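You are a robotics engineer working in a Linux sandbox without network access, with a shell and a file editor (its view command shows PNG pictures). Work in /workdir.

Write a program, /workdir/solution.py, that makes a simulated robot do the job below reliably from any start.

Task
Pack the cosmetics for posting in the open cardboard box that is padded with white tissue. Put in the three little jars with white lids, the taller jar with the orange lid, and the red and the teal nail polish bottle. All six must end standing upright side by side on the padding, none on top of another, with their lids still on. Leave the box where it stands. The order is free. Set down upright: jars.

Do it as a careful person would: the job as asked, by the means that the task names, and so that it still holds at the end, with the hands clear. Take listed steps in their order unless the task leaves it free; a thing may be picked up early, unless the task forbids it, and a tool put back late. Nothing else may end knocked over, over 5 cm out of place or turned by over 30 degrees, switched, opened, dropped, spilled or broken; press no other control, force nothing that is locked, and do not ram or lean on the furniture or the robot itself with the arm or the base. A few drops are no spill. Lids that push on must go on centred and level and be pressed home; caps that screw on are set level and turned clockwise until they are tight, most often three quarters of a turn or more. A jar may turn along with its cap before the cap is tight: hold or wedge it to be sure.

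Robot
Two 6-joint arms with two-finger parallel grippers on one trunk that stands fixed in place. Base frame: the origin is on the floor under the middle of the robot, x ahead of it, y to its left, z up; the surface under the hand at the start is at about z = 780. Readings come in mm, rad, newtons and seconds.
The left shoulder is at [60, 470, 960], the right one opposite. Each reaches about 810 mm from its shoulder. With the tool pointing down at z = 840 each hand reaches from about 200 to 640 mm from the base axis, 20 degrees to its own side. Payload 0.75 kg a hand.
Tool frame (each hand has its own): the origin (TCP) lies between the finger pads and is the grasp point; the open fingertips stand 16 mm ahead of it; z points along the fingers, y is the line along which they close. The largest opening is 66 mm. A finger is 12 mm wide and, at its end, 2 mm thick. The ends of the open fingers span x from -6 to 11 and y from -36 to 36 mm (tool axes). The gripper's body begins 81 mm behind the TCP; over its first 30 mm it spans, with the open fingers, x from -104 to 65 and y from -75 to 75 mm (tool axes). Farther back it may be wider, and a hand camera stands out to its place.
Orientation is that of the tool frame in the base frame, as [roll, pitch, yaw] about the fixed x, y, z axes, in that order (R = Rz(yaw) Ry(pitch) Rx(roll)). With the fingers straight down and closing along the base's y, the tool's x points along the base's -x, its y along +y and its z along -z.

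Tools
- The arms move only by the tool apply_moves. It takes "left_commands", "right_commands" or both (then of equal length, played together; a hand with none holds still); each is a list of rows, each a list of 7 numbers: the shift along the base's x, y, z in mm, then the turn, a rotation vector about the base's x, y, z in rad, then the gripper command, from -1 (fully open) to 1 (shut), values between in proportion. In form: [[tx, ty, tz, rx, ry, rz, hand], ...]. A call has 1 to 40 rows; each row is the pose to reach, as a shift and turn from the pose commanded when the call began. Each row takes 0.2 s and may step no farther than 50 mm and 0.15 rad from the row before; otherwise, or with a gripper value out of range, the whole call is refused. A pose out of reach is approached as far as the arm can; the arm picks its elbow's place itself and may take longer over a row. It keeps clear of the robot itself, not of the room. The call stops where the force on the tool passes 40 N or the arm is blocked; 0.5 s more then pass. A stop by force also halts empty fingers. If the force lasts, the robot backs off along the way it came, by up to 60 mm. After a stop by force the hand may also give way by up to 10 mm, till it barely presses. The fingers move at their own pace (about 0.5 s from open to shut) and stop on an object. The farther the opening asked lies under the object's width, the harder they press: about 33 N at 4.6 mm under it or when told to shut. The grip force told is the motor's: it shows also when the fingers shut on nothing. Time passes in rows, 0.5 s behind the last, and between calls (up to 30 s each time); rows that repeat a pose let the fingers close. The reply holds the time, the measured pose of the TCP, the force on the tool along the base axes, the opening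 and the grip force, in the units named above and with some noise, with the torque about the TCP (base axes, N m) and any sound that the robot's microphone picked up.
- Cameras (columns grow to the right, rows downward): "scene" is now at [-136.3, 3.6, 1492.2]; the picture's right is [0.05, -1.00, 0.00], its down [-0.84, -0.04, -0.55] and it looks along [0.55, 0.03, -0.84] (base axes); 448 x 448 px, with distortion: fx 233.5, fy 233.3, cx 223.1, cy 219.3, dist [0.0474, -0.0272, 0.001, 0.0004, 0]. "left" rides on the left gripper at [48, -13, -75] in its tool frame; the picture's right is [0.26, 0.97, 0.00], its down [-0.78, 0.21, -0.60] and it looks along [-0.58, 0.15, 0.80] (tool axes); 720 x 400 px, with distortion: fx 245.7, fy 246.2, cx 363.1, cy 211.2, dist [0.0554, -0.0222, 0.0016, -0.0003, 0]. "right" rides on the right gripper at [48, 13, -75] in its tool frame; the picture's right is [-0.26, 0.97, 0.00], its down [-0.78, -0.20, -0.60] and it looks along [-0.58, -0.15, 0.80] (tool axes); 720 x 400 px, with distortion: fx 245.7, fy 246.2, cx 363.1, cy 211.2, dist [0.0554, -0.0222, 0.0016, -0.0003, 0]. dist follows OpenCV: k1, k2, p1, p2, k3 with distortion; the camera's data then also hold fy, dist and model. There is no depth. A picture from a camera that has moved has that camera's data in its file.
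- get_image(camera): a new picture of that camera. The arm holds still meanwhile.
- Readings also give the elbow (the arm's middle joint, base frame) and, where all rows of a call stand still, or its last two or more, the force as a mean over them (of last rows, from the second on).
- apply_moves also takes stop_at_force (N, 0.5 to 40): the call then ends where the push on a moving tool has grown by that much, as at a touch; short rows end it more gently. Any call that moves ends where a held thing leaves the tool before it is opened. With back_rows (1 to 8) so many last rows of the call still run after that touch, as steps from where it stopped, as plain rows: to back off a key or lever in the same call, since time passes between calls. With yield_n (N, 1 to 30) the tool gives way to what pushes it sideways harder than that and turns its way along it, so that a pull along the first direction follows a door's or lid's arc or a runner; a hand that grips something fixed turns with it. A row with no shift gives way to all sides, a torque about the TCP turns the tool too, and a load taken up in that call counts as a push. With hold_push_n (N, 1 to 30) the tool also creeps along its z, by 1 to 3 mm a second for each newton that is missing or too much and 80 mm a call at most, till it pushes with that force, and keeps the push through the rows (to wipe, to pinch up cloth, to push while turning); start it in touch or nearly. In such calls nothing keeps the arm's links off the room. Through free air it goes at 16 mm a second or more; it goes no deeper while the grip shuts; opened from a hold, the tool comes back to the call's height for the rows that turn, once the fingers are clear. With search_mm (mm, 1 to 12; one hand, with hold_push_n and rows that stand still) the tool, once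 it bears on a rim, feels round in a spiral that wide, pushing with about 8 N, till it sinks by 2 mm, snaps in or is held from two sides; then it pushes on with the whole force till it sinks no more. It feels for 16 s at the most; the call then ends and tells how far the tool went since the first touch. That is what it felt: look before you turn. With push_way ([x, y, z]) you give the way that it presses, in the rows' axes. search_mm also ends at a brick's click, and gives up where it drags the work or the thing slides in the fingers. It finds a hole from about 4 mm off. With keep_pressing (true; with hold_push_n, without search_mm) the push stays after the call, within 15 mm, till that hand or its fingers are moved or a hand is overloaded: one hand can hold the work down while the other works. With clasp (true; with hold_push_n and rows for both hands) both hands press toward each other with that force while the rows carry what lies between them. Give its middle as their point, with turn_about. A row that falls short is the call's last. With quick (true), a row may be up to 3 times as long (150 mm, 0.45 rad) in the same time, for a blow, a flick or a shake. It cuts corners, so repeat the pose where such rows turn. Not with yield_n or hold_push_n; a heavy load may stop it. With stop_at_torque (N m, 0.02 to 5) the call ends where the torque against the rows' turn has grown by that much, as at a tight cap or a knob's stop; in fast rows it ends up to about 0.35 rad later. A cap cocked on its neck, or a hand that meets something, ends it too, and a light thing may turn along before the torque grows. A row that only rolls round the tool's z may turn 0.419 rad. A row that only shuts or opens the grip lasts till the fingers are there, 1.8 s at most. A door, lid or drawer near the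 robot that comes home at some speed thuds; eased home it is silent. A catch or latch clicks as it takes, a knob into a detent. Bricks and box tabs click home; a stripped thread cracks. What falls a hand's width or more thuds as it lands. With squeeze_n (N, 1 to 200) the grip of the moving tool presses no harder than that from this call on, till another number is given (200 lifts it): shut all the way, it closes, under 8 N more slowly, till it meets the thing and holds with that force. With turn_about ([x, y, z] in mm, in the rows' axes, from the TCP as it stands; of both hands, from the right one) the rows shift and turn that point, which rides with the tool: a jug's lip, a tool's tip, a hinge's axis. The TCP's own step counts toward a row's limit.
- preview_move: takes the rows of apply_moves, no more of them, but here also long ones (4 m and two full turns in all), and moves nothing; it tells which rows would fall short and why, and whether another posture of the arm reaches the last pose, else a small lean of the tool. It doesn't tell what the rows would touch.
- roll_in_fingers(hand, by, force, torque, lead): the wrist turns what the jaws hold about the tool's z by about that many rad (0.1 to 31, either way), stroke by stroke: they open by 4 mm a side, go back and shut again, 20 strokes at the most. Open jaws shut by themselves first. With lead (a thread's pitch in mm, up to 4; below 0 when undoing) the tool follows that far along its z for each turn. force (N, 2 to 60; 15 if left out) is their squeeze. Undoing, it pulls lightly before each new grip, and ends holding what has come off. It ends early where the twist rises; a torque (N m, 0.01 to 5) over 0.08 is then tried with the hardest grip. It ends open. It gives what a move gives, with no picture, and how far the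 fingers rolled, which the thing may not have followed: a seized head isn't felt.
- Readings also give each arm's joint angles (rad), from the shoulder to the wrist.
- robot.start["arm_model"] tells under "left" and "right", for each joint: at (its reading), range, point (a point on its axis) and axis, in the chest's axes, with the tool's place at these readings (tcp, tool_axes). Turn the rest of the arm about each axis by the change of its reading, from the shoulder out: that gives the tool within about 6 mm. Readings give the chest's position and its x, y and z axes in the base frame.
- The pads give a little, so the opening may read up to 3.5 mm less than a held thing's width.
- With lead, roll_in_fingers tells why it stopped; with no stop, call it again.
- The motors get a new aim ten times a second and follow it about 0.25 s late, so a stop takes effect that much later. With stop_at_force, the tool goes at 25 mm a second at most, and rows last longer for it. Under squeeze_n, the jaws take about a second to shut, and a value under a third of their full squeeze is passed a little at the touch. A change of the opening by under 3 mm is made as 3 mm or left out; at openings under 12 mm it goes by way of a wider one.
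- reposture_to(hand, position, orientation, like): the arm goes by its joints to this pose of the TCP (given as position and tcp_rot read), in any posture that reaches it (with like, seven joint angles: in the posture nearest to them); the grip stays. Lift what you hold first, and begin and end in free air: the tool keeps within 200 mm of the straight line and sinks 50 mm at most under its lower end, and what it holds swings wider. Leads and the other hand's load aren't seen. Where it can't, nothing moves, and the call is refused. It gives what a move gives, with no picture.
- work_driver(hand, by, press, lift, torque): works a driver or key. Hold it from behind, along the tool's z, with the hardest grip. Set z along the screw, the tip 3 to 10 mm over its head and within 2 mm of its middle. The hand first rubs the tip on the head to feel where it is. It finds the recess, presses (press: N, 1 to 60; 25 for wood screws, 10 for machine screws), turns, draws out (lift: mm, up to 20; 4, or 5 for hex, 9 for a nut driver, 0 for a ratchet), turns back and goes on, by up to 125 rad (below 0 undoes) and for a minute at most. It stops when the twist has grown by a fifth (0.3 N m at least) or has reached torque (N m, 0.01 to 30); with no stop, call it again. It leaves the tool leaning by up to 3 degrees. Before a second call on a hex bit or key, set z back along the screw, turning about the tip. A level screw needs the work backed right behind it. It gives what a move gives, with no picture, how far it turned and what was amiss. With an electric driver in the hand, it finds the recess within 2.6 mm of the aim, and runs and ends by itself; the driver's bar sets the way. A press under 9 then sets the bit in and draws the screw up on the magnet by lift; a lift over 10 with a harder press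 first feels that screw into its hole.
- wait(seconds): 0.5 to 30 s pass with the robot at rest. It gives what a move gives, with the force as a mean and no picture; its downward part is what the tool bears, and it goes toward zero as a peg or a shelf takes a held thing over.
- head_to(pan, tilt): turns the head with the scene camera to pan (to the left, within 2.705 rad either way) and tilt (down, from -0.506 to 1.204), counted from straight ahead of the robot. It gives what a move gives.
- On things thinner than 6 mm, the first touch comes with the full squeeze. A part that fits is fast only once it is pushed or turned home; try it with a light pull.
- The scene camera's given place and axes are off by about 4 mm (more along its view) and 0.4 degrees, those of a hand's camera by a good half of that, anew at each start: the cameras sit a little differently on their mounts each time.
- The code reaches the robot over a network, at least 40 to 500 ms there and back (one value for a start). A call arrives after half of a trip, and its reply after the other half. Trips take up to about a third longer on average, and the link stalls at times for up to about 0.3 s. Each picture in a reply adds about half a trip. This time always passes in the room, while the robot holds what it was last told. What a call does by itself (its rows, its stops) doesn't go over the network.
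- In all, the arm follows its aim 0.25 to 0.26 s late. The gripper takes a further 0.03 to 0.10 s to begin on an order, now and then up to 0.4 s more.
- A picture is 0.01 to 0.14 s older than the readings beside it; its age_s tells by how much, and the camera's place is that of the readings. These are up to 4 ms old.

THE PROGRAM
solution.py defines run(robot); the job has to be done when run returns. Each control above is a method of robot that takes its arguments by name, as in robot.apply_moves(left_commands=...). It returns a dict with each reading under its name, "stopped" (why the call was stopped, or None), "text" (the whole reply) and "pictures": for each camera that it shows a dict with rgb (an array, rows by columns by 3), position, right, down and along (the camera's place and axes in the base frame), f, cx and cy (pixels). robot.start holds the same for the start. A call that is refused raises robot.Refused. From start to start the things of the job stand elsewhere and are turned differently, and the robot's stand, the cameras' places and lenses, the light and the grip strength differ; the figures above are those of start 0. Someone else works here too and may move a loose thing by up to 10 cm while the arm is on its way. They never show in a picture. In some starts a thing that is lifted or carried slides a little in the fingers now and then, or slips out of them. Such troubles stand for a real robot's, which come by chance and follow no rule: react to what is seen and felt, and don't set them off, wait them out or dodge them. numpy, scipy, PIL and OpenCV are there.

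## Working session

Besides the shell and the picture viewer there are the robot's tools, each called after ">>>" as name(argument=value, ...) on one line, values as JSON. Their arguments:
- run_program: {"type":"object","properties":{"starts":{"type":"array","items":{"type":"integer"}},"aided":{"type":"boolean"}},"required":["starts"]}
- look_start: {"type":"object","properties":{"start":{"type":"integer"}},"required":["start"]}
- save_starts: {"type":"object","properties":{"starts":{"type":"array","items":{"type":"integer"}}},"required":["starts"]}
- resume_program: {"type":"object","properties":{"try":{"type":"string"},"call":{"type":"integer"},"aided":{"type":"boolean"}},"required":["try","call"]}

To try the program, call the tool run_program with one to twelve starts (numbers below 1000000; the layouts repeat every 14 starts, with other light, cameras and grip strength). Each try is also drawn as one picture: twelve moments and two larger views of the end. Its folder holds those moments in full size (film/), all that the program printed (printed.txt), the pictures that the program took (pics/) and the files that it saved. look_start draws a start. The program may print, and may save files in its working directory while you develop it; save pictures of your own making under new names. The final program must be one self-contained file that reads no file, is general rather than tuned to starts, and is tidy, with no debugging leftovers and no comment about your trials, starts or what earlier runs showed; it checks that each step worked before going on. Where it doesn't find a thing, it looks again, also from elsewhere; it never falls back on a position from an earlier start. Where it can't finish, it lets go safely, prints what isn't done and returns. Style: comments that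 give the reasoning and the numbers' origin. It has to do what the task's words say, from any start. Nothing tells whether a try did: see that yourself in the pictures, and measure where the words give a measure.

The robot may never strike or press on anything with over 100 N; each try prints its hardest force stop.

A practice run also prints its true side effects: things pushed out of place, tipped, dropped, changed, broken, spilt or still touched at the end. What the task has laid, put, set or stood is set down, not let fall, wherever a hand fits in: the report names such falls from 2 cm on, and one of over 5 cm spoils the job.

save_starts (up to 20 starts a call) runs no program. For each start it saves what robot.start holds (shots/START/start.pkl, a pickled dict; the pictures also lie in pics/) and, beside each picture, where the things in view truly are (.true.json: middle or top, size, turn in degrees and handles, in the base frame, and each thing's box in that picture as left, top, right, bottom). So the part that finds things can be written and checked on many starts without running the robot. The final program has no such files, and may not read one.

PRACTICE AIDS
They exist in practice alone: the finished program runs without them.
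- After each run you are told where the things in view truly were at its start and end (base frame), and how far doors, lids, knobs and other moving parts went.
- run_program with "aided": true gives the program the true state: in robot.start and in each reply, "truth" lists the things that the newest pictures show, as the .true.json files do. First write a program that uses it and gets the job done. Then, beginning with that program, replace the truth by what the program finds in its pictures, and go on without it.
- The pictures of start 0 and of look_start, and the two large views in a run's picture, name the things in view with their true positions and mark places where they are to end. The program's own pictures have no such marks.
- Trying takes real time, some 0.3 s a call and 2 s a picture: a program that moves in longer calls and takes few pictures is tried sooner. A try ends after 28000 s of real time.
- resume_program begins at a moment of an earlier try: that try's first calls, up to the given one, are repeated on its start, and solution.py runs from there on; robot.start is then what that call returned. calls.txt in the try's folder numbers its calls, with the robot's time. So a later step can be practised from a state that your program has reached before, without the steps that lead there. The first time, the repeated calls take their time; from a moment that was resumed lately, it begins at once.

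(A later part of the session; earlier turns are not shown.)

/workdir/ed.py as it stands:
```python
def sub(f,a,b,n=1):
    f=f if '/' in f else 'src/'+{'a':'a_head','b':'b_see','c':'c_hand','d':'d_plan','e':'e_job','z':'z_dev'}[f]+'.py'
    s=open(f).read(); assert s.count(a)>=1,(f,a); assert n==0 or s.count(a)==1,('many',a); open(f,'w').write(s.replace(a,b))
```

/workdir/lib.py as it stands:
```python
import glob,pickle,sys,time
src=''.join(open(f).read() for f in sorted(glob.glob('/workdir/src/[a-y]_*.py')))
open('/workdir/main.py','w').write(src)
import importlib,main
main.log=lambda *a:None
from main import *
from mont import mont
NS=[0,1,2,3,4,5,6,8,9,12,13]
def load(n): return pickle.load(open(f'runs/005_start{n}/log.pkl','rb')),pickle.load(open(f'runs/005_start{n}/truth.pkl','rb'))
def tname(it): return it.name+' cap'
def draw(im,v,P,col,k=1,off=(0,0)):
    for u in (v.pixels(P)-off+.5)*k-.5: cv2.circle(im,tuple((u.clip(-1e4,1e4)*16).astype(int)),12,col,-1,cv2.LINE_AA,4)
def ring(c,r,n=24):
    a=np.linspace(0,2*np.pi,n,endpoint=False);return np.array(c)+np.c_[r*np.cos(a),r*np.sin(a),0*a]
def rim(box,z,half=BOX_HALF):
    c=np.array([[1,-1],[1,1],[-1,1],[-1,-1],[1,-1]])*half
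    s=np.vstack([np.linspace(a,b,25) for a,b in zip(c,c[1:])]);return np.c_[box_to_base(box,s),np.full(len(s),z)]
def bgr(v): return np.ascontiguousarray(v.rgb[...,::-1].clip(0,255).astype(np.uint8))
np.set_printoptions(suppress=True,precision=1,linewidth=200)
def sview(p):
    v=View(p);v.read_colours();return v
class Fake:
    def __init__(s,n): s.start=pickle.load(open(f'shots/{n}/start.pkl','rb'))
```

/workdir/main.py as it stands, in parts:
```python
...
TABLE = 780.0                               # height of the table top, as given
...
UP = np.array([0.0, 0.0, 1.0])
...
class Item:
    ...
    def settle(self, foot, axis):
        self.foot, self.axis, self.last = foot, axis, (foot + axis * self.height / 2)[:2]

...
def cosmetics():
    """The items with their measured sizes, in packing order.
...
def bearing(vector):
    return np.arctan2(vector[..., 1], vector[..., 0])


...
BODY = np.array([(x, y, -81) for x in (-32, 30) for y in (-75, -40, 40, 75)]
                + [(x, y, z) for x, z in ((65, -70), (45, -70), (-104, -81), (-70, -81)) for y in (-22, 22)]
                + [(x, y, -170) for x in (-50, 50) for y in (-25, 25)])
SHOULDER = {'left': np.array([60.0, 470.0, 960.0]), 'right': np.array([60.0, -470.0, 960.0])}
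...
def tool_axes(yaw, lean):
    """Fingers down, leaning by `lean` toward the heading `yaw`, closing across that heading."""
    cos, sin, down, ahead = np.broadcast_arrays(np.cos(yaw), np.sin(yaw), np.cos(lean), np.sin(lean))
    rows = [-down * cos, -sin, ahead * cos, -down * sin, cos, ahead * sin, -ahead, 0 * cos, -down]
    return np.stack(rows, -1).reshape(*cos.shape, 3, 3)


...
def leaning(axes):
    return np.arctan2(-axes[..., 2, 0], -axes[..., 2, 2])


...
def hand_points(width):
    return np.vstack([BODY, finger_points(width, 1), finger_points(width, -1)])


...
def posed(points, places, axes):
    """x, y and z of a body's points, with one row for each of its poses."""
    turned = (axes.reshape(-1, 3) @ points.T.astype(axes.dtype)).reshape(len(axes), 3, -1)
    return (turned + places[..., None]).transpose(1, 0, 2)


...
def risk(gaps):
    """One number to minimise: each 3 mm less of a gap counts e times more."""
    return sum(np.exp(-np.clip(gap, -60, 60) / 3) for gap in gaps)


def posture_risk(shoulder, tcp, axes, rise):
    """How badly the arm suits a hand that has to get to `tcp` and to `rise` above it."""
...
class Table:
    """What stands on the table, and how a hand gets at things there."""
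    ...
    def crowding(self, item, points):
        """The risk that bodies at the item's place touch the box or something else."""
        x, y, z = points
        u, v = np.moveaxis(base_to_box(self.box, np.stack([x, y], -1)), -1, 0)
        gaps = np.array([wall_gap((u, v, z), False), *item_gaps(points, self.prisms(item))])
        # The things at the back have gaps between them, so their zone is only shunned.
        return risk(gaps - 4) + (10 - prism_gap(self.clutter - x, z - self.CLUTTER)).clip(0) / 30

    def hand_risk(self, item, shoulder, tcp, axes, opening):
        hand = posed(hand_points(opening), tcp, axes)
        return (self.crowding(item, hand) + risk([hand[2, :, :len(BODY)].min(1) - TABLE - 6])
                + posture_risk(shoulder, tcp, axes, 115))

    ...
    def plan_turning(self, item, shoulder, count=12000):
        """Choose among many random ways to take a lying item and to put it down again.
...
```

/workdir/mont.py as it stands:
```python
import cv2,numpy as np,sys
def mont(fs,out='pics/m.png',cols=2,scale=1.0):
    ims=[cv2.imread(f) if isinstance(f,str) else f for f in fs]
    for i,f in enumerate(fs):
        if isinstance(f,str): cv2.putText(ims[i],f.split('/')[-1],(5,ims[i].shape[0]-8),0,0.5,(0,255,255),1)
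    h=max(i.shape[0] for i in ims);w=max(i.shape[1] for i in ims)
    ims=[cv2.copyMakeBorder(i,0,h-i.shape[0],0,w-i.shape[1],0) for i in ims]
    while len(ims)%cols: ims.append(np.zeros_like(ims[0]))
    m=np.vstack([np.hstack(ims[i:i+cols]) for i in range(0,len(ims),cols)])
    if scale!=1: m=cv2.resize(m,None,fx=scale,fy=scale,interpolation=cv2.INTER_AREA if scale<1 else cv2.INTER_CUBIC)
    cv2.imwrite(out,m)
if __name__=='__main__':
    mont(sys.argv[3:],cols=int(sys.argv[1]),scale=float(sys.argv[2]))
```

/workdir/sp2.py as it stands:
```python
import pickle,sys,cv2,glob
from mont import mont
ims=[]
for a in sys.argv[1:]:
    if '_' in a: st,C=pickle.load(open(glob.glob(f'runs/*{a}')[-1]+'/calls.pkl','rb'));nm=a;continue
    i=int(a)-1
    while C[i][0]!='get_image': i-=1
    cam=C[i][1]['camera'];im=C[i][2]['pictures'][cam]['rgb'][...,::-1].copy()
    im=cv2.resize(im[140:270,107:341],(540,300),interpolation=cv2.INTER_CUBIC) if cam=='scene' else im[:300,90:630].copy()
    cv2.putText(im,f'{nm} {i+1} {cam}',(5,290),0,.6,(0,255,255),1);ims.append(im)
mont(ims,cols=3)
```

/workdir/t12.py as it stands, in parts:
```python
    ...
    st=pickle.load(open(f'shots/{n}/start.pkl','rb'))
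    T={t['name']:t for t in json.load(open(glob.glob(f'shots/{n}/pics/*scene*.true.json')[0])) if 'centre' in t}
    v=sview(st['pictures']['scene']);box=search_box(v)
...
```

```bash
cd /workdir && python - <<'E'
from ed import sub
sub('./t12.py',"""    T={t['name']:t for t in json.load(open(glob.glob(f'shots/{n}/pics/*scene*.true.json')[0])) if 'centre' in t}""","""    T={t['name']:t for t in json.load(open(glob.glob(f'shots/{n}/pics/*scene*.true.json')[0]))['things'] if 'centre' in t}""")
E
python t12.py
```

```text
0 box [-10.8  -3.4  -0.2] risk 1.32 grasp [0.0, 0.0, 0.0, 0.0, 0.0, 0.0] lean [11. -8. -5.  6. 21. 19.] 3.8s
     ['S31 r2.5 5>5', 'U18 r2.4 -30>59', 'S31 r3.5 -24>-24', 'S18 r1.9 6>6', 'S18 r3.6 18>18', 'U18 r1.3 -28>61', 'U31 r1.8 -35>54', 'U18 r1.1 -29>60'] 0.5s
1 box [-0.1 -2.9  0. ] risk 0.58 grasp [0.0, 0.0, 0.0, 0.0, 0.0, 0.0] lean [-4. -9.  7.  6.  1. -2.] 3.7s
2 box [ 5.6 -2.   2.4] risk 1.63 grasp [0.0, 0.01, 0.01, 0.0, 0.0, 0.0] lean [-11.  -3.  14.  31.  21.  32.] 4.0s
3 box [-13.    0.9   0.7] risk 0.74 grasp [0.0, 0.0, 0.0, 0.0, 0.0, 0.0] lean [-9. 12.  1.  7.  0. -1.] 3.8s
     ['U31 r0.8 51>-38', 'S31 r2.3 -7>-7', 'S31 r6.0 -12>-12', 'S31 r2.7 -4>-4', 'S31 r10.9 13>13', 'S18 r3.6 -3>-3', 'U18 r1.2 -36>53', 'U18 r1.3 -31>58'] 0.4s
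4 box [-1.8 -1.  -0.8] risk 0.99 grasp [0.0, 0.02, 0.01, 0.0, 0.0, 0.0] lean [-7. 11. 14.  4. 32. -2.] 3.8s
5 box [13.1 -0.8 -0.2] risk 0.69 grasp [0.0, 0.0, 0.01, 0.0, 0.0, 0.0] lean [-8. 11. -1. -4. 21.  3.] 3.8s
6 box [2.3 5.8 0.9] risk 1.90 grasp [0.0, 0.0, 0.0, 0.0, 0.0, 0.0] lean [ 8.  4. 21. -3.  3.  4.] 3.7s
     ['U18 r6.3 37>-52', 'U18 r1.3 -30>59', 'S31 r4.2 1>1', 'S18 r3.2 23>23', 'U18 r1.6 48>-41', 'S18 r21.2 9>9', 'S18 r4.4 3>3', 'U18 r1.2 -29>60'] 0.5s
7 box [13.9 -6.4  0.6] risk 0.92 grasp [0.0, 0.0, 0.01, 0.0, 0.0, 0.0] lean [-11. -10.  11.  30.  -4.  -2.] 3.8s
8 box [ 2.6 -1.8  0.3] risk 0.71 grasp [0.0, 0.01, 0.0, 0.0, 0.0, 0.0] lean [-9.  9. 17. -5. 10. -2.] 3.7s
9 box [7.4 7.7 0.1] risk 0.71 grasp [0.0, 0.01, 0.0, 0.0, 0.0, 0.0] lean [-9. 11. -0. -7.  5.  1.] 3.8s
     ['U18 r2.3 -37>52', 'S31 r4.3 -22>-22', 'S31 r2.9 -13>-13', 'S31 r2.5 11>11', 'U18 r1.5 -39>50', 'S18 r99.8 6>6', 'S18 r1.9 25>25', 'S31 r2.7 0>0'] 0.5s
10 box [4.5 2.2 0.3] risk 0.79 grasp [0.0, 0.0, 0.0, 0.0, 0.0, 0.0] lean [11. -8.  0.  6. 11.  3.] 3.7s
11 box [6.3 4.3 0.7] risk 0.67 grasp [0.0, 0.0, 0.0, 0.0, 0.0, 0.0] lean [11. 12. -8. 16.  5. -7.] 3.7s
12 box [ 4.3 -1.4  0.2] risk 0.74 grasp [0.0, 0.0, 0.0, 0.0, 0.0, 0.0] lean [-9. -3.  8. 19. -4. -2.] 3.8s
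     ['S31 r3.4 6>6', 'S18 r2.7 -6>-6', 'U18 r1.4 -28>61', 'U18 r2.1 -30>59', 'S31 r3.8 18>18', 'S31 r8.4 -11>-11'] 0.6s
13 box [ 0.6 -4.9 -0. ] risk 0.97 grasp [0.0, 0.0, 0.0, 0.0, 0.0, 0.0] lean [ 9. -8.  1. 13.  3. -7.] 3.7s
```

```bash
cd /workdir && cat > t13.py <<'E'
from lib import *
tb=np.r_[308,10,np.radians(89)]
items=cosmetics();x0=350;yl=190;yr=-170
for it,p in zip(items,[(x0-50,yl+70),(x0-90,yl),(x0,yl),(x0,yr),(x0-90,yr),(x0-50,yr-80)]): it.settle(np.r_[p,TABLE],UP)
tab=Table(tb,items)
for it in items[:3]+items[4:]: it.foot=None;it.spot=np.zeros(2)
it=items[3];sh=SHOULDER['right']
for a in np.radians(np.arange(0,360,30)):
    ax=np.r_[np.cos(a),np.sin(a),0];it.settle(np.r_[330,-210,TABLE+it.body]-ax*30,ax)
    row=[]
    for flip in (1,-1):
        for sl in (.5,.65,.8):
            A=tool_axes(bearing(ax*flip),-flip*sl)[None];tcp=(it.foot+ax*56+[0,0,4])[None];h=posed(hand_points(50),tcp,A)
            row.append('%5.2f/%5.2f/%5.2f'%(min(99,tab.crowding(it,h)[0]),min(99,risk([h[2,:,:len(BODY)].min(1)-TABLE-6])[0]),min(99,posture_risk(sh,tcp,A,115)[0])))
    L=[];main.log=lambda *a:L.append(a);take,put,up,w=tab.plan_turning(it,sh)
    print(int(np.degrees(a)+.5),' '.join(row),'%s%d r%.1f %d>%d'%('U' if up else 'S',w,L[-1][1],np.degrees(leaning(take[1])),np.degrees(leaning(put[1]))))
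print('put')
for le in (-.9,-.8,-.7,.8,.9,1.0,1.07):
    yaw=np.radians(np.arange(-180,180,30));A=tool_axes(yaw,le+0*yaw);tcp=np.tile([330,-210,TABLE+56],(12,1));h=posed(hand_points(50),tcp,A)
    print(le,np.round(np.minimum(99,tab.hand_risk(it,sh,tcp,A,50)),2).tolist())
E
python t13.py
```

```text
0  0.81/ 0.00/ 0.07  1.26/ 0.01/ 0.09  1.22/ 4.75/ 0.09  0.00/ 0.00/ 5.65  0.00/ 0.00/ 5.95  0.05/ 0.01/ 6.18 U31 r0.5 -39>50
30  1.03/ 0.00/ 0.07  0.95/ 0.01/ 0.09  0.91/ 4.75/ 0.28  0.30/ 0.00/ 9.68  0.05/ 0.00/ 9.79  0.30/ 0.01/10.04 U31 r0.5 -36>53
60  1.29/ 0.00/ 0.07 44.45/ 0.01/ 0.09 99.00/ 4.75/ 0.24  0.96/ 0.00/ 9.39 29.69/ 0.00/ 9.51 99.00/ 0.01/ 9.75 U18 r0.4 -30>59
90 99.00/ 0.00/ 0.07 99.00/ 0.01/ 0.09 99.00/ 4.75/ 0.09 99.00/ 0.00/ 5.35 99.00/ 0.00/ 5.67 99.00/ 0.01/ 5.91 S31 r1.1 3>3
120 99.00/ 0.00/ 0.07 99.00/ 0.01/ 0.09 99.00/ 4.75/ 0.09 49.34/ 0.00/ 1.07 99.00/ 0.00/ 1.59 99.00/ 0.01/ 2.01 S31 r1.1 -1>-1
150  1.29/ 0.00/ 0.08 44.45/ 0.01/ 0.10 99.00/ 4.75/ 0.10  0.94/ 0.00/ 0.08 29.69/ 0.00/ 0.10 99.00/ 0.01/ 0.10 U18 r0.2 -28>61
180  0.00/ 0.00/ 1.21  0.00/ 0.01/ 3.15  0.00/ 4.75/26.79  0.00/ 0.00/ 0.31  0.00/ 0.00/ 3.01  0.00/ 0.01/26.78 U18 r0.3 35>-54
210  0.00/ 0.00/40.70  0.00/ 0.01/99.00  0.00/ 4.75/99.00  0.00/ 0.00/32.83  0.00/ 0.00/99.00  0.00/ 0.01/99.00 S31 r1.1 2>2
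240  0.00/ 0.00/33.56  0.00/ 0.01/99.00  0.00/ 4.75/99.00  0.00/ 0.00/26.23  0.00/ 0.00/99.00  0.00/ 0.01/99.00 S31 r1.1 0>0
270  0.00/ 0.00/ 0.67  0.00/ 0.01/ 1.70  0.00/ 4.75/12.70  0.00/ 0.00/ 0.23  0.00/ 0.00/ 1.70  0.00/ 0.01/12.69 U18 r0.3 -31>58
300  0.00/ 0.00/ 0.08  0.00/ 0.01/ 0.10  0.00/ 4.75/ 0.10  0.00/ 0.00/ 0.08  0.00/ 0.00/ 0.10  0.00/ 0.01/ 0.10 U18 r0.2 -29>60
330  0.81/ 0.00/ 0.07  0.92/ 0.01/ 0.09  0.89/ 4.75/ 0.09  0.00/ 0.00/ 1.39  0.00/ 0.00/ 1.90  0.28/ 0.01/ 2.30 U31 r0.3 -37>52
put
-0.9 [40.46, 99.0, 99.0, 19.7, 0.1, 0.16, 0.38, 4.27, 7.83, 99.0, 99.0, 0.27]
-0.8 [8.12, 99.0, 99.0, 4.25, 0.1, 0.23, 0.44, 0.49, 4.87, 99.0, 99.0, 0.11]
-0.7 [2.1, 99.0, 99.0, 1.1, 0.1, 0.26, 0.48, 0.27, 2.85, 99.0, 99.0, 0.1]
0.8 [5.91, 10.04, 9.87, 5.92, 1.64, 0.11, 7.87, 99.0, 99.0, 4.24, 0.1, 1.83]
0.9 [6.07, 13.86, 12.88, 6.05, 1.88, 0.21, 40.45, 99.0, 99.0, 19.69, 0.1, 2.07]
1.0 [6.33, 58.05, 48.44, 6.17, 3.63, 1.75, 99.0, 99.0, 99.0, 78.03, 0.11, 2.28]
1.07 [6.92, 99.0, 99.0, 6.46, 14.0, 12.0, 99.0, 99.0, 99.0, 99.0, 0.11, 2.41]
```

>>> run_program(starts=[1,2,4,6], aided=true)

```text
start 1: the program ran to its end; ended at 395 s after 212 calls; force stops 0; side effects: none; picture: runs/011_start1/film.png
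truly, at the start (base frame, mm): eye cream jar middle [350.0, 190.0, 798.0], turned -90.0 degrees; tissue box top [315.0, -2.0, 783.0], turned -169.0 degrees; brow wax jar middle [260.0, 190.0, 793.0], turned -90.0 degrees; lip balm jar middle [300.0, 260.0, 791.0], turned -90.0 degrees; red nail polish bottle middle [350.0, -170.0, 809.0], turned -90.0 degrees; teal nail polish bottle middle [260.0, -170.0, 809.0], turned -90.0 degrees; night cream jar middle [300.0, -250.0, 822.0], turned -90.0 degrees; teal nail polish cap middle [260.0, -170.0, 836.0], turned -90.0 degrees; night cream cap middle [300.0, -250.0, 862.0], turned -90.0 degrees; red nail polish cap middle [350.0, -170.0, 836.0], turned -90.0 degrees; eye cream cap middle [350.0, 190.0, 813.0], turned -90.0 degrees; brow wax cap middle [260.0, 190.0, 803.0], turned -90.0 degrees; lip balm cap middle [300.0, 260.0, 799.0], turned -90.0 degrees; tissue box middle [315.0, -2.0, 816.0], turned -169.0 degrees; hair roller middle [487.0, 245.0, 805.0], turned -90.0 degrees; hair roller middle [538.0, 185.0, 805.0], turned -90.0 degrees
truly, at the end (base frame, mm): tissue box top [315.0, -2.0, 783.0], turned -169.0 degrees; red nail polish bottle middle [250.0, -38.0, 812.0], turned -34.0 degrees; teal nail polish bottle middle [352.0, -21.0, 812.0], turned -75.0 degrees; night cream jar middle [388.0, 20.0, 825.0], turned -90.0 degrees; hair roller middle [495.0, 345.0, 805.0], turned -90.0 degrees; brush soap middle [488.0, -350.0, 790.0], turned -90.0 degrees; hair roller middle [487.0, 245.0, 805.0], turned -90.0 degrees; straightener jaw middle [566.0, 435.0, 828.0], turned to 10.0 degrees (shut 10.0, open 0.0); hair roller middle [550.0, 295.0, 805.0], turned -90.0 degrees; rinsing bowl middle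 [585.0, -465.0, 825.0], turned -90.0 degrees; hair roller middle [538.0, 185.0, 805.0], turned -90.0 degrees; gel pot middle [510.0, -165.0, 793.0], turned -90.0 degrees; heat mat middle [590.0, 435.0, 781.0], turned -90.0 degrees; red nail polish cap middle [250.0, -38.0, 839.0], turned -34.0 degrees; hair straightener middle [593.0, 435.0, 799.0], turned -90.0 degrees; night cream cap middle [388.0, 20.0, 865.0], turned -90.0 degrees
truly, parts that move: straightener jaw turns from 10 (shut) to 0 (open) degrees: 10 at the start, 10 to 10 on the way, 10 at the end

start 2: the program ran to its end; ended at 353 s after 233 calls; force stops 0; side effects: none; picture: runs/011_start2/film.png
truly, at the start (base frame, mm): eye cream jar middle [400.0, 240.0, 798.0], turned -90.0 degrees; tissue box top [372.0, 128.0, 783.0], turned -175.0 degrees; brow wax jar middle [310.0, 240.0, 793.0], turned -90.0 degrees; red nail polish bottle middle [400.0, -120.0, 809.0], turned -90.0 degrees; teal nail polish bottle middle [310.0, -120.0, 809.0], turned -90.0 degrees; night cream jar middle [350.0, -200.0, 822.0], turned -90.0 degrees; teal nail polish cap middle [310.0, -120.0, 836.0], turned -90.0 degrees; red nail polish cap middle [400.0, -120.0, 836.0], turned -90.0 degrees; night cream cap middle [350.0, -200.0, 862.0], turned -90.0 degrees; tissue box middle [372.0, 128.0, 816.0], turned -175.0 degrees; nail tip stand middle [560.0, -35.0, 797.0], turned -90.0 degrees; gel pot middle [560.0, -115.0, 793.0], turned -90.0 degrees; nail tip stand middle [560.0, 45.0, 797.0], turned -90.0 degrees; brow wax cap middle [310.0, 240.0, 803.0], turned -90.0 degrees; eye cream cap middle [400.0, 240.0, 813.0], turned -90.0 degrees; lip balm cap middle [350.0, 310.0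, 799.0], turned -90.0 degrees
truly, at the end (base frame, mm): tissue box top [372.0, 128.0, 783.0], turned -175.0 degrees; red nail polish bottle middle [302.0, 138.0, 812.0], turned 33.0 degrees; teal nail polish bottle middle [302.0, 99.0, 812.0], turned 26.0 degrees; night cream jar middle [373.0, 108.0, 825.0], turned 7.0 degrees; red nail polish cap middle [302.0, 138.0, 839.0], turned 33.0 degrees; night cream cap middle [373.0, 108.0, 865.0], turned 7.0 degrees; lip balm cap middle [348.0, 148.0, 802.0], turned -89.0 degrees; hair roller middle [545.0, 395.0, 805.0], turned -90.0 degrees; teal nail polish cap middle [302.0, 99.0, 839.0], turned 26.0 degrees; brow wax cap middle [410.0, 155.0, 806.0], turned -88.0 degrees; hair roller middle [537.0, 295.0, 805.0], turned -90.0 degrees; tissue box middle [372.0, 128.0, 816.0], turned -175.0 degrees; brush soap middle [538.0, -300.0, 790.0], turned -90.0 degrees; eye cream cap middle [427.0, 106.0, 816.0], turned -94.0 degrees; hair roller middle [600.0, 345.0, 805.0], turned -90.0 degrees; straightener jaw middle [616.0, 485.0, 828.0], turned to 10.0 degrees (shut 10.0, open 0.0)
truly, parts that move: towel drawer slides from 0 (shut) to 328 (open) mm: 0 at the start, 0 to 0 on the way, 0 at the end; roller heater key slides from 0 (shut) to 2 (open) mm: -0 at the start, -0 to -0 on the way, -0 at the end; nail kit drawer slides from 0 (shut) to 328 (open) mm: 0 at the start, 0 to 0 on the way, 0 at the end; straightener jaw turns from 10 (shut) to 0 (open) degrees: 10 at the start, 10 to 10 on the way, 10 at the end
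Looking again: the teal nail polish came loose or was caught as it was lifted

start 4: the program ran to its end; ended at 451 s after 278 calls; force stops 0; side effects: none; picture: runs/011_start4/film.png
truly, at the start (base frame, mm): eye cream jar middle [350.0, 240.0, 798.0], turned -90.0 degrees; tissue box top [275.0, 82.0, 783.0], turned -91.0 degrees; lip balm jar middle [300.0, 310.0, 791.0], turned -90.0 degrees; red nail polish bottle middle [350.0, -120.0, 809.0], turned -90.0 degrees; teal nail polish bottle middle [260.0, -120.0, 809.0], turned -90.0 degrees; night cream jar middle [300.0, -200.0, 822.0], turned -90.0 degrees; red nail polish cap middle [350.0, -120.0, 836.0], turned -90.0 degrees; night cream cap middle [300.0, -200.0, 862.0], turned -90.0 degrees; teal nail polish cap middle [260.0, -120.0, 836.0], turned -90.0 degrees; tissue box middle [275.0, 82.0, 816.0], turned -91.0 degrees; gel pot middle [510.0, -115.0, 793.0], turned -90.0 degrees; nail tip stand middle [510.0, -35.0, 797.0], turned -90.0 degrees; nail tip stand middle [510.0, 45.0, 797.0], turned -90.0 degrees; eye cream cap middle [350.0, 240.0, 813.0], turned -90.0 degrees; nail lamp key middle [645.0, -75.0, 872.0], slid to -0.0 (shut 0.0, open 2.0); brow wax cap middle [260.0, 240.0, 803.0], turned -90.0 degrees
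truly, at the end (base frame, mm): tissue box top [275.0, 83.0, 783.0], turned -91.0 degrees; red nail polish bottle middle [299.0, 7.0, 812.0], turned -150.0 degrees; teal nail polish bottle middle [264.0, 145.0, 812.0], turned 8.0 degrees; night cream jar middle [256.0, 29.0, 825.0], turned -139.0 degrees; hair roller middle [495.0, 395.0, 805.0], turned -90.0 degrees; teal nail polish cap middle [264.0, 145.0, 839.0], turned 8.0 degrees; hair roller middle [487.0, 295.0, 805.0], turned -90.0 degrees; brush soap middle [488.0, -300.0, 790.0], turned -90.0 degrees; hair roller middle [550.0, 345.0, 805.0], turned -90.0 degrees; lip balm cap middle [300.0, 122.0, 802.0], turned -1.0 degrees; straightener jaw middle [566.0, 485.0, 828.0], turned to 10.0 degrees (shut 10.0, open 0.0); hair roller middle [538.0, 235.0, 805.0], turned -90.0 degrees; eye cream cap middle [257.0, 91.0, 816.0], turned 28.0 degrees; rinsing bowl middle [585.0, -415.0, 825.0], turned -90.0 degrees; tissue box middle [275.0, 83.0, 816.0], turned -91.0 degrees; night cream cap middle [256.0, 29.0, 865.0], turned -139.0 degrees
truly, parts that move: nail lamp key slides from 0 (shut) to 2 (open) mm: -0 at the start, -0 to -0 on the way, -0 at the end; straightener jaw turns from 10 (shut) to 0 (open) degrees: 10 at the start, 10 to 10 on the way, 10 at the end; towel drawer slides from 0 (shut) to 328 (open) mm: 0 at the start, 0 to 0 on the way, 0 at the end; nail kit drawer slides from 0 (shut) to 328 (open) mm: 0 at the start, 0 to 0 on the way, 0 at the end
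Looking again: the lip balm has slid to the fingertips
Not sure: the red nail polish was set into the box but is not seen standing there.

start 6: the program ran to its end; ended at 412 s after 248 calls; force stops 0; side effects: none; picture: runs/011_start6/film.png
truly, at the start (base frame, mm): eye cream jar middle [400.0, 140.0, 798.0], turned -90.0 degrees; tissue box top [371.0, -83.0, 783.0], turned -19.0 degrees; brow wax jar middle [310.0, 140.0, 793.0], turned -90.0 degrees; lip balm jar middle [350.0, 210.0, 791.0], turned -90.0 degrees; red nail polish bottle middle [400.0, -220.0, 809.0], turned -90.0 degrees; teal nail polish bottle middle [310.0, -220.0, 809.0], turned -90.0 degrees; night cream jar middle [350.0, -300.0, 822.0], turned -90.0 degrees; eye cream cap middle [400.0, 140.0, 813.0], turned -90.0 degrees; brow wax cap middle [310.0, 140.0, 803.0], turned -90.0 degrees; teal nail polish cap middle [310.0, -220.0, 836.0], turned -90.0 degrees; night cream cap middle [350.0, -300.0, 862.0], turned -90.0 degrees; red nail polish cap middle [400.0, -220.0, 836.0], turned -90.0 degrees; lip balm cap middle [350.0, 210.0, 799.0], turned -90.0 degrees; tissue box middle [371.0, -83.0, 816.0], turned -19.0 degrees; hair roller middle [537.0, 195.0, 805.0], turned -90.0 degrees; sponge middle [575.0, 40.0, 796.0]
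truly, at the end (base frame, mm): tissue box top [369.0, -79.0, 783.0], turned -19.0 degrees; red nail polish bottle middle [395.0, -114.0, 812.0], turned -68.0 degrees; teal nail polish bottle middle [345.0, -39.0, 812.0], turned -109.0 degrees; night cream jar middle [449.0, -84.0, 825.0], turned -53.0 degrees; hair roller middle [545.0, 295.0, 805.0], turned -90.0 degrees; brush soap middle [538.0, -400.0, 790.0], turned -90.0 degrees; red nail polish cap middle [395.0, -114.0, 839.0], turned -68.0 degrees; straightener jaw middle [616.0, 385.0, 828.0], turned to 10.0 degrees (shut 10.0, open 0.0); night cream cap middle [449.0, -84.0, 865.0], turned -53.0 degrees; hair roller middle [537.0, 195.0, 805.0], turned -90.0 degrees; lip balm cap middle [333.0, -84.0, 802.0], turned -83.0 degrees; brow wax cap middle [372.0, -77.0, 806.0], turned -128.0 degrees; hair roller middle [600.0, 245.0, 805.0], turned -90.0 degrees; tissue box middle [369.0, -79.0, 816.0], turned -19.0 degrees; gel pot middle [560.0, -215.0, 793.0], turned -90.0 degrees; teal nail polish cap middle [345.0, -39.0, 839.0], turned -109.0 degrees
truly, parts that move: straightener jaw turns from 10 (shut) to 0 (open) degrees: 10 at the start, 10 to 10 on the way, 10 at the end; towel drawer slides from 0 (shut) to 328 (open) mm: 0 at the start, 0 to 0 on the way, 0 at the end; nail kit drawer slides from 0 (shut) to 328 (open) mm: 0 at the start, 0 to 0 on the way, 0 at the end
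Looking again: the brow wax came loose or was caught as it was lifted
```

```bash
cd /workdir && mkdir -p exp/v3 && cp src/*.py exp/v3/ && python acc.py 011; for n in 1 2 4 6; do echo == $n; grep -E "calib|box view|SURPRISE|STOPPED|SLID|find|packed|inspect|plan risk|END|lying" runs/011_start$n/log.txt | cut -c1-170; done
```

```text
011_start1 flip lip[-0.8 -4.1] s1.00 bro[-0.4 -4.1] s1.00 eye[ 1.3 -4.1] s1.00 red[2.2 1.4] s0.99 tea[-1.6  0.6] s1.00 nig[0.2 0.4] s1.00
011_start2 flip lip[ 0.6 -3.3] s0.94 bro[-0.1 -2.1] s1.00 eye[-1.4 -4. ] s1.00 red[ 0.  -4.8] s1.00 tea[1.9 1.1] s0.98 nig[1.8 2.5] s1.00
011_start4 flip lip[-5.7 -0.9] s1.00 bro[-1.2 -1.4] s1.00 eye[-2.3 -2.7] s0.95 red[-0.1  1. ] s1.00 tea[-1.6 -5.5] s1.00 nig[-0.1 -3.2] s0.98
011_start6 flip lip[-11.6  -0.9] s0.91 bro[-2.1 -3.5] s1.00 eye[-1.4 -1.1] s0.84 BOX4 red[-0.6 -4.1] s1.00 tea[-4.1 -1.9] s1.00 nig[-13.6  -3. ] s0.98
24 rms [4.1 3. ] max [13.6  5.5]
== 1
[10] calib left [-0.2  0.1 -0.1  1.7  1.3 -2.6] [3.8 3.9 0. ] [ 0.5  1.2 -2.2]
[12]    box view [-1.9 -0.3 -4.8  0.2] 0.87
[14]    box view [-2.6 -1.1 -2.   0.2] 0.97
[14] calib box left [-0.5 -0.3  0.3  1.6  1.1 -2.8] [ 2.3  2.4 -0.3] [-1.4 -0.9]
[14]    plan risk 0.60
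[44]    plan risk 0.49
[72]    plan risk 0.45
[104]    inspect [ 0.   0.6 -0.4  0. ] 1.00
[104]    packed eye cream [-46.2  19.6] [-45.7  19.3]
[111] calib right [-0.4 -0.2 -0.1  0.8 -0.5  2.1] [-5.5 -4.4  0.1] [ 2.5 -0.4  0.3]
[113]    box view [-2.4  0.8 -3.   0.5] 0.97
[115]    box view [-0.4 -0.5 -1.9  0. ] 1.00
[115] calib box right [-0.6 -0.6  0.2  0.8 -0.8  2. ] [-6.9 -3.7  0. ] [-0.9  0.3]
[115]    plan risk 0.37
[147]    inspect [ 0.3 -0.4  0.4 -0.1] 1.00
[147]    packed eye cream [-46.2  19.6] [-46.2  18.5]
[147]    packed red nail polish [-72.7 -23. ] None
[149]    inspect [-0.7  0.1  0.6 -0.1] 1.00
[149]    packed eye cream [-46.2  19.6] [-45.4  18. ]
[149]    packed red nail polish [-72.7 -23. ] [-71.5 -22.9]
[149]    plan risk 0.29
[180]    inspect [ 0.  -0.3 -0.1 -0.2] 1.00
[180]    packed eye cream [-46.2  19.6] [-46.3  18.5]
[180]    packed red nail polish [-72.7 -23. ] None
[180]    packed teal nail polish [ 34.5 -25.5] [ 33.7 -25.2]
[180]    plan risk 0.17
[211]    inspect [-0.5 -0.5 -0.  -0. ] 0.89
[211]    packed eye cream [-46.2  19.6] [-45.4  18.5]
[211]    packed red nail polish [-72.7 -23. ] None
[211]    packed teal nail polish [ 34.5 -25.5] [ 34.3 -25.3]
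[211]    packed night cream [77.   8.1] [77.3  7.8]
[212] END real 417 s, clock [394.9]
== 2
[10] calib left [ 0.2  0.4 -0.5 -2.2  2.  -0.1] [ 3.3 -1.5 -0.1] [ 0.2 -0.2 -4. ]
[12]    box view [-1.3  3.1 -5.4 -1.6] 0.94
[14]    box view [-1.6  1.3 -3.3 -1.3] 0.98
[14] calib box left [-0.1 -0.1 -0.1 -2.2  1.7  0.1] [ 2.3 -3.3 -0.3] [-1.  2.]
[14]    plan risk 1.71
[43]    plan risk 1.59
[72]    plan risk 1.42
[106]    inspect [-0.4  0.6 -1.4 -0.2] 0.97
[106]    packed eye cream [ 55.5 -24.3] [ 53.9 -26.3]
[113] calib right [-0.1  0.  -0.5 -0.4 -0.6  2.5] [-3.7 -0.1 -0.1] [0.9 2.  0.6]
[115]    box view [-0.1  6.1 -2.9 -1.8] 0.97
[117]    box view [ 1.9  3.3 -1.8 -1.4] 1.00
[117] calib box right [-0.2  0.1 -0.6 -0.4 -0.9  2.2] [-6.  -2.9  0. ] [0.4 4.7]
[117]    plan risk 1.22
[148]    inspect [ 0.3  0.  -1.6 -0.4] 0.99
[148]    packed eye cream [ 55.5 -24.3] [ 51.7 -28.7]
[148]    packed red nail polish [-68.2  21.7] [-71.5  16.8]
[148]    plan risk 0.78
[159] STOPPED stopped in row 6 (right hand): the held thing left the tool; the commanded pose is now the measured one
[159] SURPRISE the teal nail polish came loose or was caught as it was lifted
[166]    box view [-1.9 -1.2 -3.5  3.9] 0.97
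[168]    box view [ 0.8 -3.9 -1.1  3.5] 1.00
[168] calib box right [-0.1 -0.1 -0.3 -0.6 -0.8  3. ] [-4.9  0.1 -0.5] [-0.1 -2.4]
[168]    plan risk 0.87
[198]    inspect [-0.3 -1.   0.1  0.2] 0.99
[198]    packed eye cream [ 55.5 -24.3] [ 53.1 -28.2]
[198]    packed red nail polish [-68.2  21.7] [-70.1  17.6]
[198]    packed teal nail polish [-74. -23.] None
[200]    inspect [-0.9 -0.2 -0.9 -0. ] 1.00
[200]    packed eye cream [ 55.5 -24.3] None
[200]    packed red nail polish [-68.2  21.7] [-69.7  17.6]
[200]    packed teal nail polish [-74. -23.] [-73.5 -23.3]
[200]    plan risk 0.61
[232]    inspect [-0.2 -0.7 -0.4  0. ] 1.00
[232]    packed eye cream [ 55.5 -24.3] None
[232]    packed red nail polish [-68.2  21.7] [-70.3  17.4]
[232]    packed teal nail polish [-74. -23.] None
[232]    packed night cream [ -1.3 -21.1] [ -1.9 -21.2]
[233] END real 370 s, clock [353.4]
== 4
[10] calib left [-0.3 -0.4  0.1  0.8 -0.6  1.2] [-4.7  0.9  0.3] [-0.1 -0.5 -2.7]
[12]    box view [-0.1 -5.6 -5.  -0.6] 1.00
[14]    box view [-0.3 -5.7 -5.2 -0.6] 0.95
[14] calib box left [-0.2 -1.1  0.6  0.8 -0.8  1.5] [-3.4  1.  -0.1] [-0.1 -5.3]
[14]    plan risk 1.00
[25]    SLID
[25] SURPRISE the lip balm has slid to the fingertips
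[44]    plan risk 0.98
[74]    plan risk 0.86
[87]    SLID
[103]    plan risk 0.71
[140]    inspect [ 0.3  2.  -2.  -0.1] 1.00
[140]    packed eye cream [ 9.3 21.3] [ 9.1 20.6]
[147] calib right [ 0.3  0.2 -0.9 -0.8 -1.8  2.2] [-13.9  -8.4   0.2] [ 0.5 -1.  -1.1]
[149]    box view [-3.9 13.7 -2.  -0.4] 0.99
[151]    box view [-2.3  0.9  2.2 -1. ] 0.99
[153]    box view [ 0.1  5.3  0.9 -0.6] 0.97
[153] calib box right [ 0.2  0.4 -0.6 -1.5 -2.   1.9] [-16.9  -4.8   1. ] [-0.8  4.1]
[153]    plan risk 0.76
[167]    SLID
[191]    inspect [-2.2  0.5  0.2 -0.8] 0.99
[191]    packed eye cream [ 9.3 21.3] [ 5.8 20.6]
[191]    packed red nail polish [-74.2 -26.2] None
[193]    inspect [-5.3  6.  -3.1 -0.2] 0.98
[193]    packed eye cream [ 9.3 21.3] [ 2.5 19.5]
[193]    packed red nail polish [-74.2 -26.2] None
[196]    lying fits []
[196] find red nail polish [292.6  11. ] None
[199]    lying fits []
[199] find red nail polish [ 349. -118.] None
[202]    lying fits []
[202] find red nail polish [274.5  88. ] None
[204]    lying fits []
[204] find red nail polish [325. 130.] None
[206]    lying fits []
[206] find red nail polish [325. 330.] None
[209]    lying fits []
[209] find red nail polish [ 325. -330.] None
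[211]    lying fits []
[211] find red nail polish [ 325. -130.] None
[211]    plan risk 0.59
[225]    SLID
[243]    inspect [-0.2  0.   0.2  0.3] 1.00
[243]    packed eye cream [ 9.3 21.3] [ 7.  20.5]
[243]    packed red nail polish [-74.2 -26.2] None
[243]    packed teal nail polish [64.3 17.7] [64.  14.5]
[243]    plan risk 0.21
[277]    inspect [-0.6  0.2 -0.1  0.2] 1.00
[277]    packed eye cream [ 9.3 21.3] [ 6.5 20.5]
[277]    packed red nail polish [-74.2 -26.2] None
[277]    packed teal nail polish [64.3 17.7] [63.7 14.6]
[277]    packed night cream [-52.7  20.5] [-58.1  19.8]
[278] END real 473 s, clock [450.7]
== 6
[10] calib left [ 0.2 -0.8  0.2  1.3  1.   1.3] [-5.4  8.5  0.1] [ 1.3 -0.2  0.1]
[12]    box view [ -1.2 -10.5  -3.4  -0.9] 0.99
[14]    box view [ -5.9 -13.   -3.7  -0.3] 1.00
[14] calib box left [-0.7 -0.5 -0.1  1.3  0.6  1. ] [-13.    7.8   0.4] [ -1.7 -11. ]
[14]    plan risk 3.24
[45]    plan risk 2.50
[57] STOPPED stopped in row 7 (left hand): the held thing left the tool; the commanded pose is now the measured one
[57] SURPRISE the brow wax came loose or was caught as it was lifted
[65] find brow wax [303.2 145.2] (([330.8, 156.6, 780. ]), ([0., 0., 1.]))
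[67] find brow wax [330.8 156.6] (([329.7, 159.2, 780. ]), ([0., 0., 1.]))
[67]    plan risk 2.37
[96]    plan risk 1.64
[133]    inspect [ 0.5  5.5 -4.1 -0.8] 0.95
[133]    packed eye cream [83.3 -1.2] None
[135]    inspect [ 3.5  8.3 -3.6 -0.7] 1.00
[135]    packed eye cream [83.3 -1.2] None
[142] calib right [-0.1 -0.2  0.   2.5 -1.8 -0.1] [-6.5  2.8  0.2] [ 2.   2.4 -1.1]
[144]    box view [-5.8  8.8 -4.9 -0.5] 1.00
[146]    box view [-2.7  6.3 -4.4 -0.8] 1.00
[146] calib box right [-0.6 -0.8  0.4  2.5 -2.2 -0.2] [-8.4  4.6 -0. ] [-3.2  7.3]
[148] find eye cream [291.3 -52.4] (([291.5, -42.9, 783. ]), ([0., 0., 1.]))
[150] find eye cream [291.5 -42.9] (([291.4, -42.7, 783. ]), ([0., 0., 1.]))
[150]    plan risk 0.69
[183]    inspect [-0.7 -0.2  0.3 -0. ] 0.99
[183]    packed eye cream [82.4  0.4] [82.1  0.4]
[183]    packed red nail polish [-36.   27.3] [-34.9  27. ]
[183]    plan risk 0.37
[215]    inspect [-1.1 -0.1  0.4 -0.3] 1.00
[215]    packed eye cream [82.4  0.4] [82.   0.4]
[215]    packed red nail polish [-36.   27.3] [-35.5  27. ]
[215]    packed teal nail polish [ 39.1 -29.4] [ 39.2 -29.1]
[215]    plan risk 0.10
[247]    inspect [-0.9 -0.3  0.3 -0.1] 0.93
[247]    packed eye cream [82.4  0.4] [82.   0.4]
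[247]    packed red nail polish [-36.   27.3] [-34.7  26.9]
[247]    packed teal nail polish [ 39.1 -29.4] [ 39.3 -29.1]
[247]    packed night cream [-64.5 -19. ] [-75.3 -19.1]
[248] END real 426 s, clock [411.4]
```

View /workdir/runs/011_start4/film.png

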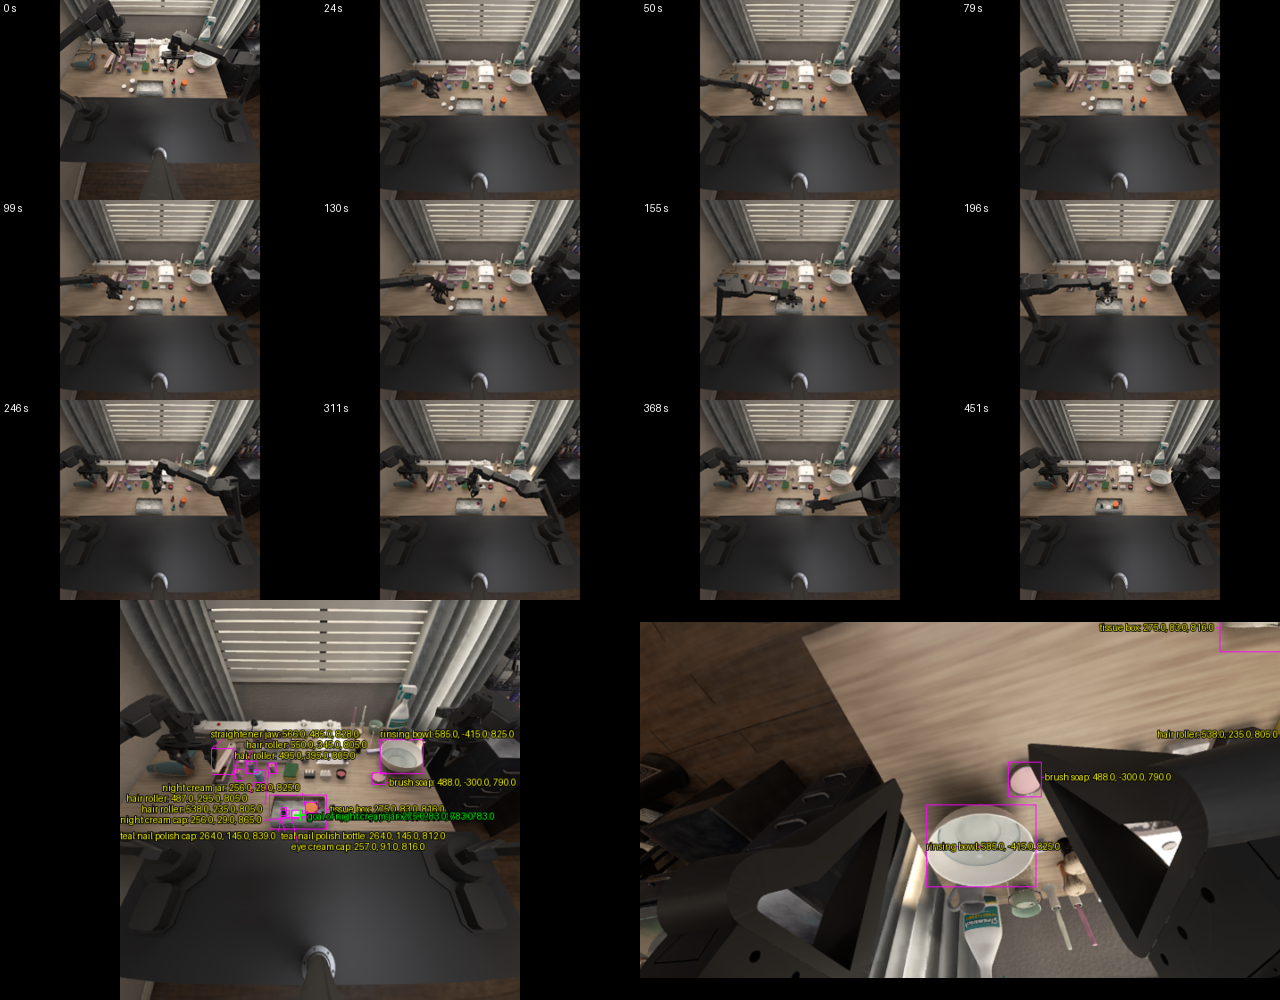

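```bash
cd /workdir && grep -E "\] +(box |touch|opened|in hand)|^\[[0-9]+\] (lip|bro|eye|red|tea|nig)" runs/011_start6/log.txt | cut -c1-120 | head -50; grep -E "sight red" runs/011_start4/log.txt | tail -12; python sp2.py 011_start4 191 193 196 011_start1 147 180 011_start6 133 135 $(grep -E "\]    box \[" runs/011_start6/log.txt | sed -n '1p;$p' | sed 's/\[\([0-9]*\)\].*/\1/')
```

```text
[12]    box view [ -1.2 -10.5  -3.4  -0.9] 0.99
[14]    box view [ -5.9 -13.   -3.7  -0.3] 1.00
[14] lip balm [ 42.7  18.  114.1  16.7]
[25]    in hand [ 2.3  0.2 -0.4] 0.88 width 35.40 [0.88, 0.88, 0.54, 0.54]
[27]    in hand [ 2.6  0.9 -0.5] 0.66 width 35.40 [0.66, 0.48, 0.49, 0.56]
[27]    box [-1.   3.4 -2.5  1.1] 0.91
[41]    touch True [ 0.2 -0.7 -2.8]
[42]    opened [-1.  -1.5 -2.9]
[45] brow wax [  1.2  -1.8 182.8  31.5]
[67] brow wax [  1.2   0.  179.9  29.6]
[78]    in hand [-0.4  2.2 -0.3] 0.97 width 37.40 [0.97, 0.97, 0.52, 0.03]
[80]    in hand [ 1.5  2.4 -0.7] 1.00 width 37.40 [1.0, 1.0, 0.52, 0.08]
[80]    box [-0.4  7.8  0.   0.2] 1.00
[91]    touch True [ 0.4 -1.1 -0.2]
[93]    opened [-0.2 -0.9 -1.2]
[96] eye cream [ 84.   -2.2 180.    5.2]
[109]    in hand [0.7 3.1 0.5] 0.81 width 42.20 [0.81, 0.81, 0.06, 0.03]
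[111]    in hand [-2.1  2.1  2. ] 0.57 width 42.20 [0.57, 0.38, 0.09, 0.25]
[111]    box [-1.   7.9  1.6  0.1] 0.84
[127]    touch True [ 0.3 -1.2 -2.8]
[128]    opened [ -1.1   0.8 -10.6]
[144]    box view [-5.8  8.8 -4.9 -0.5] 1.00
[146]    box view [-2.7  6.3 -4.4 -0.8] 1.00
[150] red nail polish [-35.4  28.7 -90.   -3.8]
[162]    in hand [ 0.2 -0.8  2.8] 0.87 width 17.00 [0.87, 0.87, 0.13, 0.12]
[164]    in hand [ 0.2 -0.   2.5] 0.94 width 17.00 [0.9, 0.94, 0.11, 0.03]
[164]    box [-1.9  1.2  2.  -0.1] 1.00
[176]    touch True [1.  1.2 0.2]
[178]    opened [1.4 1.2 0.2]
[183] teal nail polish [ 39.8 -28.1 -89.6   4.8]
[195]    in hand [ 0.4 -0.5  1.9] 0.94 width 17.00 [0.94, 0.94, 0.11, 0.25]
[197]    in hand [-0.3 -1.4  2.5] 0.90 width 17.00 [0.9, 0.9, 0.12, 0.14]
[197]    box [-0.9 -0.7  2.3 -0.4] 1.00
[208]    touch True [1.2 0.7 1.1]
[210]    opened [1.7 1.  1.1]
[215] night cream [-63.7 -18.3 -92.5   2.9]
[228]    in hand [-0.2 -0.2  2.3] 1.00 width 45.60 [1.0, 0.44, 0.0, 0.0]
[230]    in hand [-0.  -0.4  1.7] 0.97 width 45.60 [0.97, 0.45, 0.3, 0.0]
[230]    box [-2.3  1.1  1.2 -0.1] 0.98
[241]    touch True [0.9 0.2 1.1]
[242]    opened [-2.3 -0.6 -5. ]
[147]    sight red nail polish [ 0.4 -4.4 -2.8] 0.96
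[156]    sight red nail polish [ 0.8 -2.5 -7.3] 1.00
[191]    sight red nail polish [-0.3 -1.1  0.2] 0.43
[191]    sight red nail polish [ 7.5 -2.1 -0.1] 0.26
[193]    sight red nail polish [0. 0. 0.] 0.00
[196]    sight red nail polish [-1.4  1.4 -3.8] 0.67
[196]    sight red nail polish [-1.4  1.4 -3.9] 0.67
[202]    sight red nail polish [ 0.1 -0.6 -3.6] 0.69
[202]    sight red nail polish [ 0.1 -0.6 -3.6] 0.69
[243]    sight red nail polish [-1.6  0.9  0.1] 0.54
[277]    sight red nail polish [-3.3 -2.4 -0.3] 0.43
[277]    sight red nail polish [-3.6 -2.4  0.3] 0.43
```

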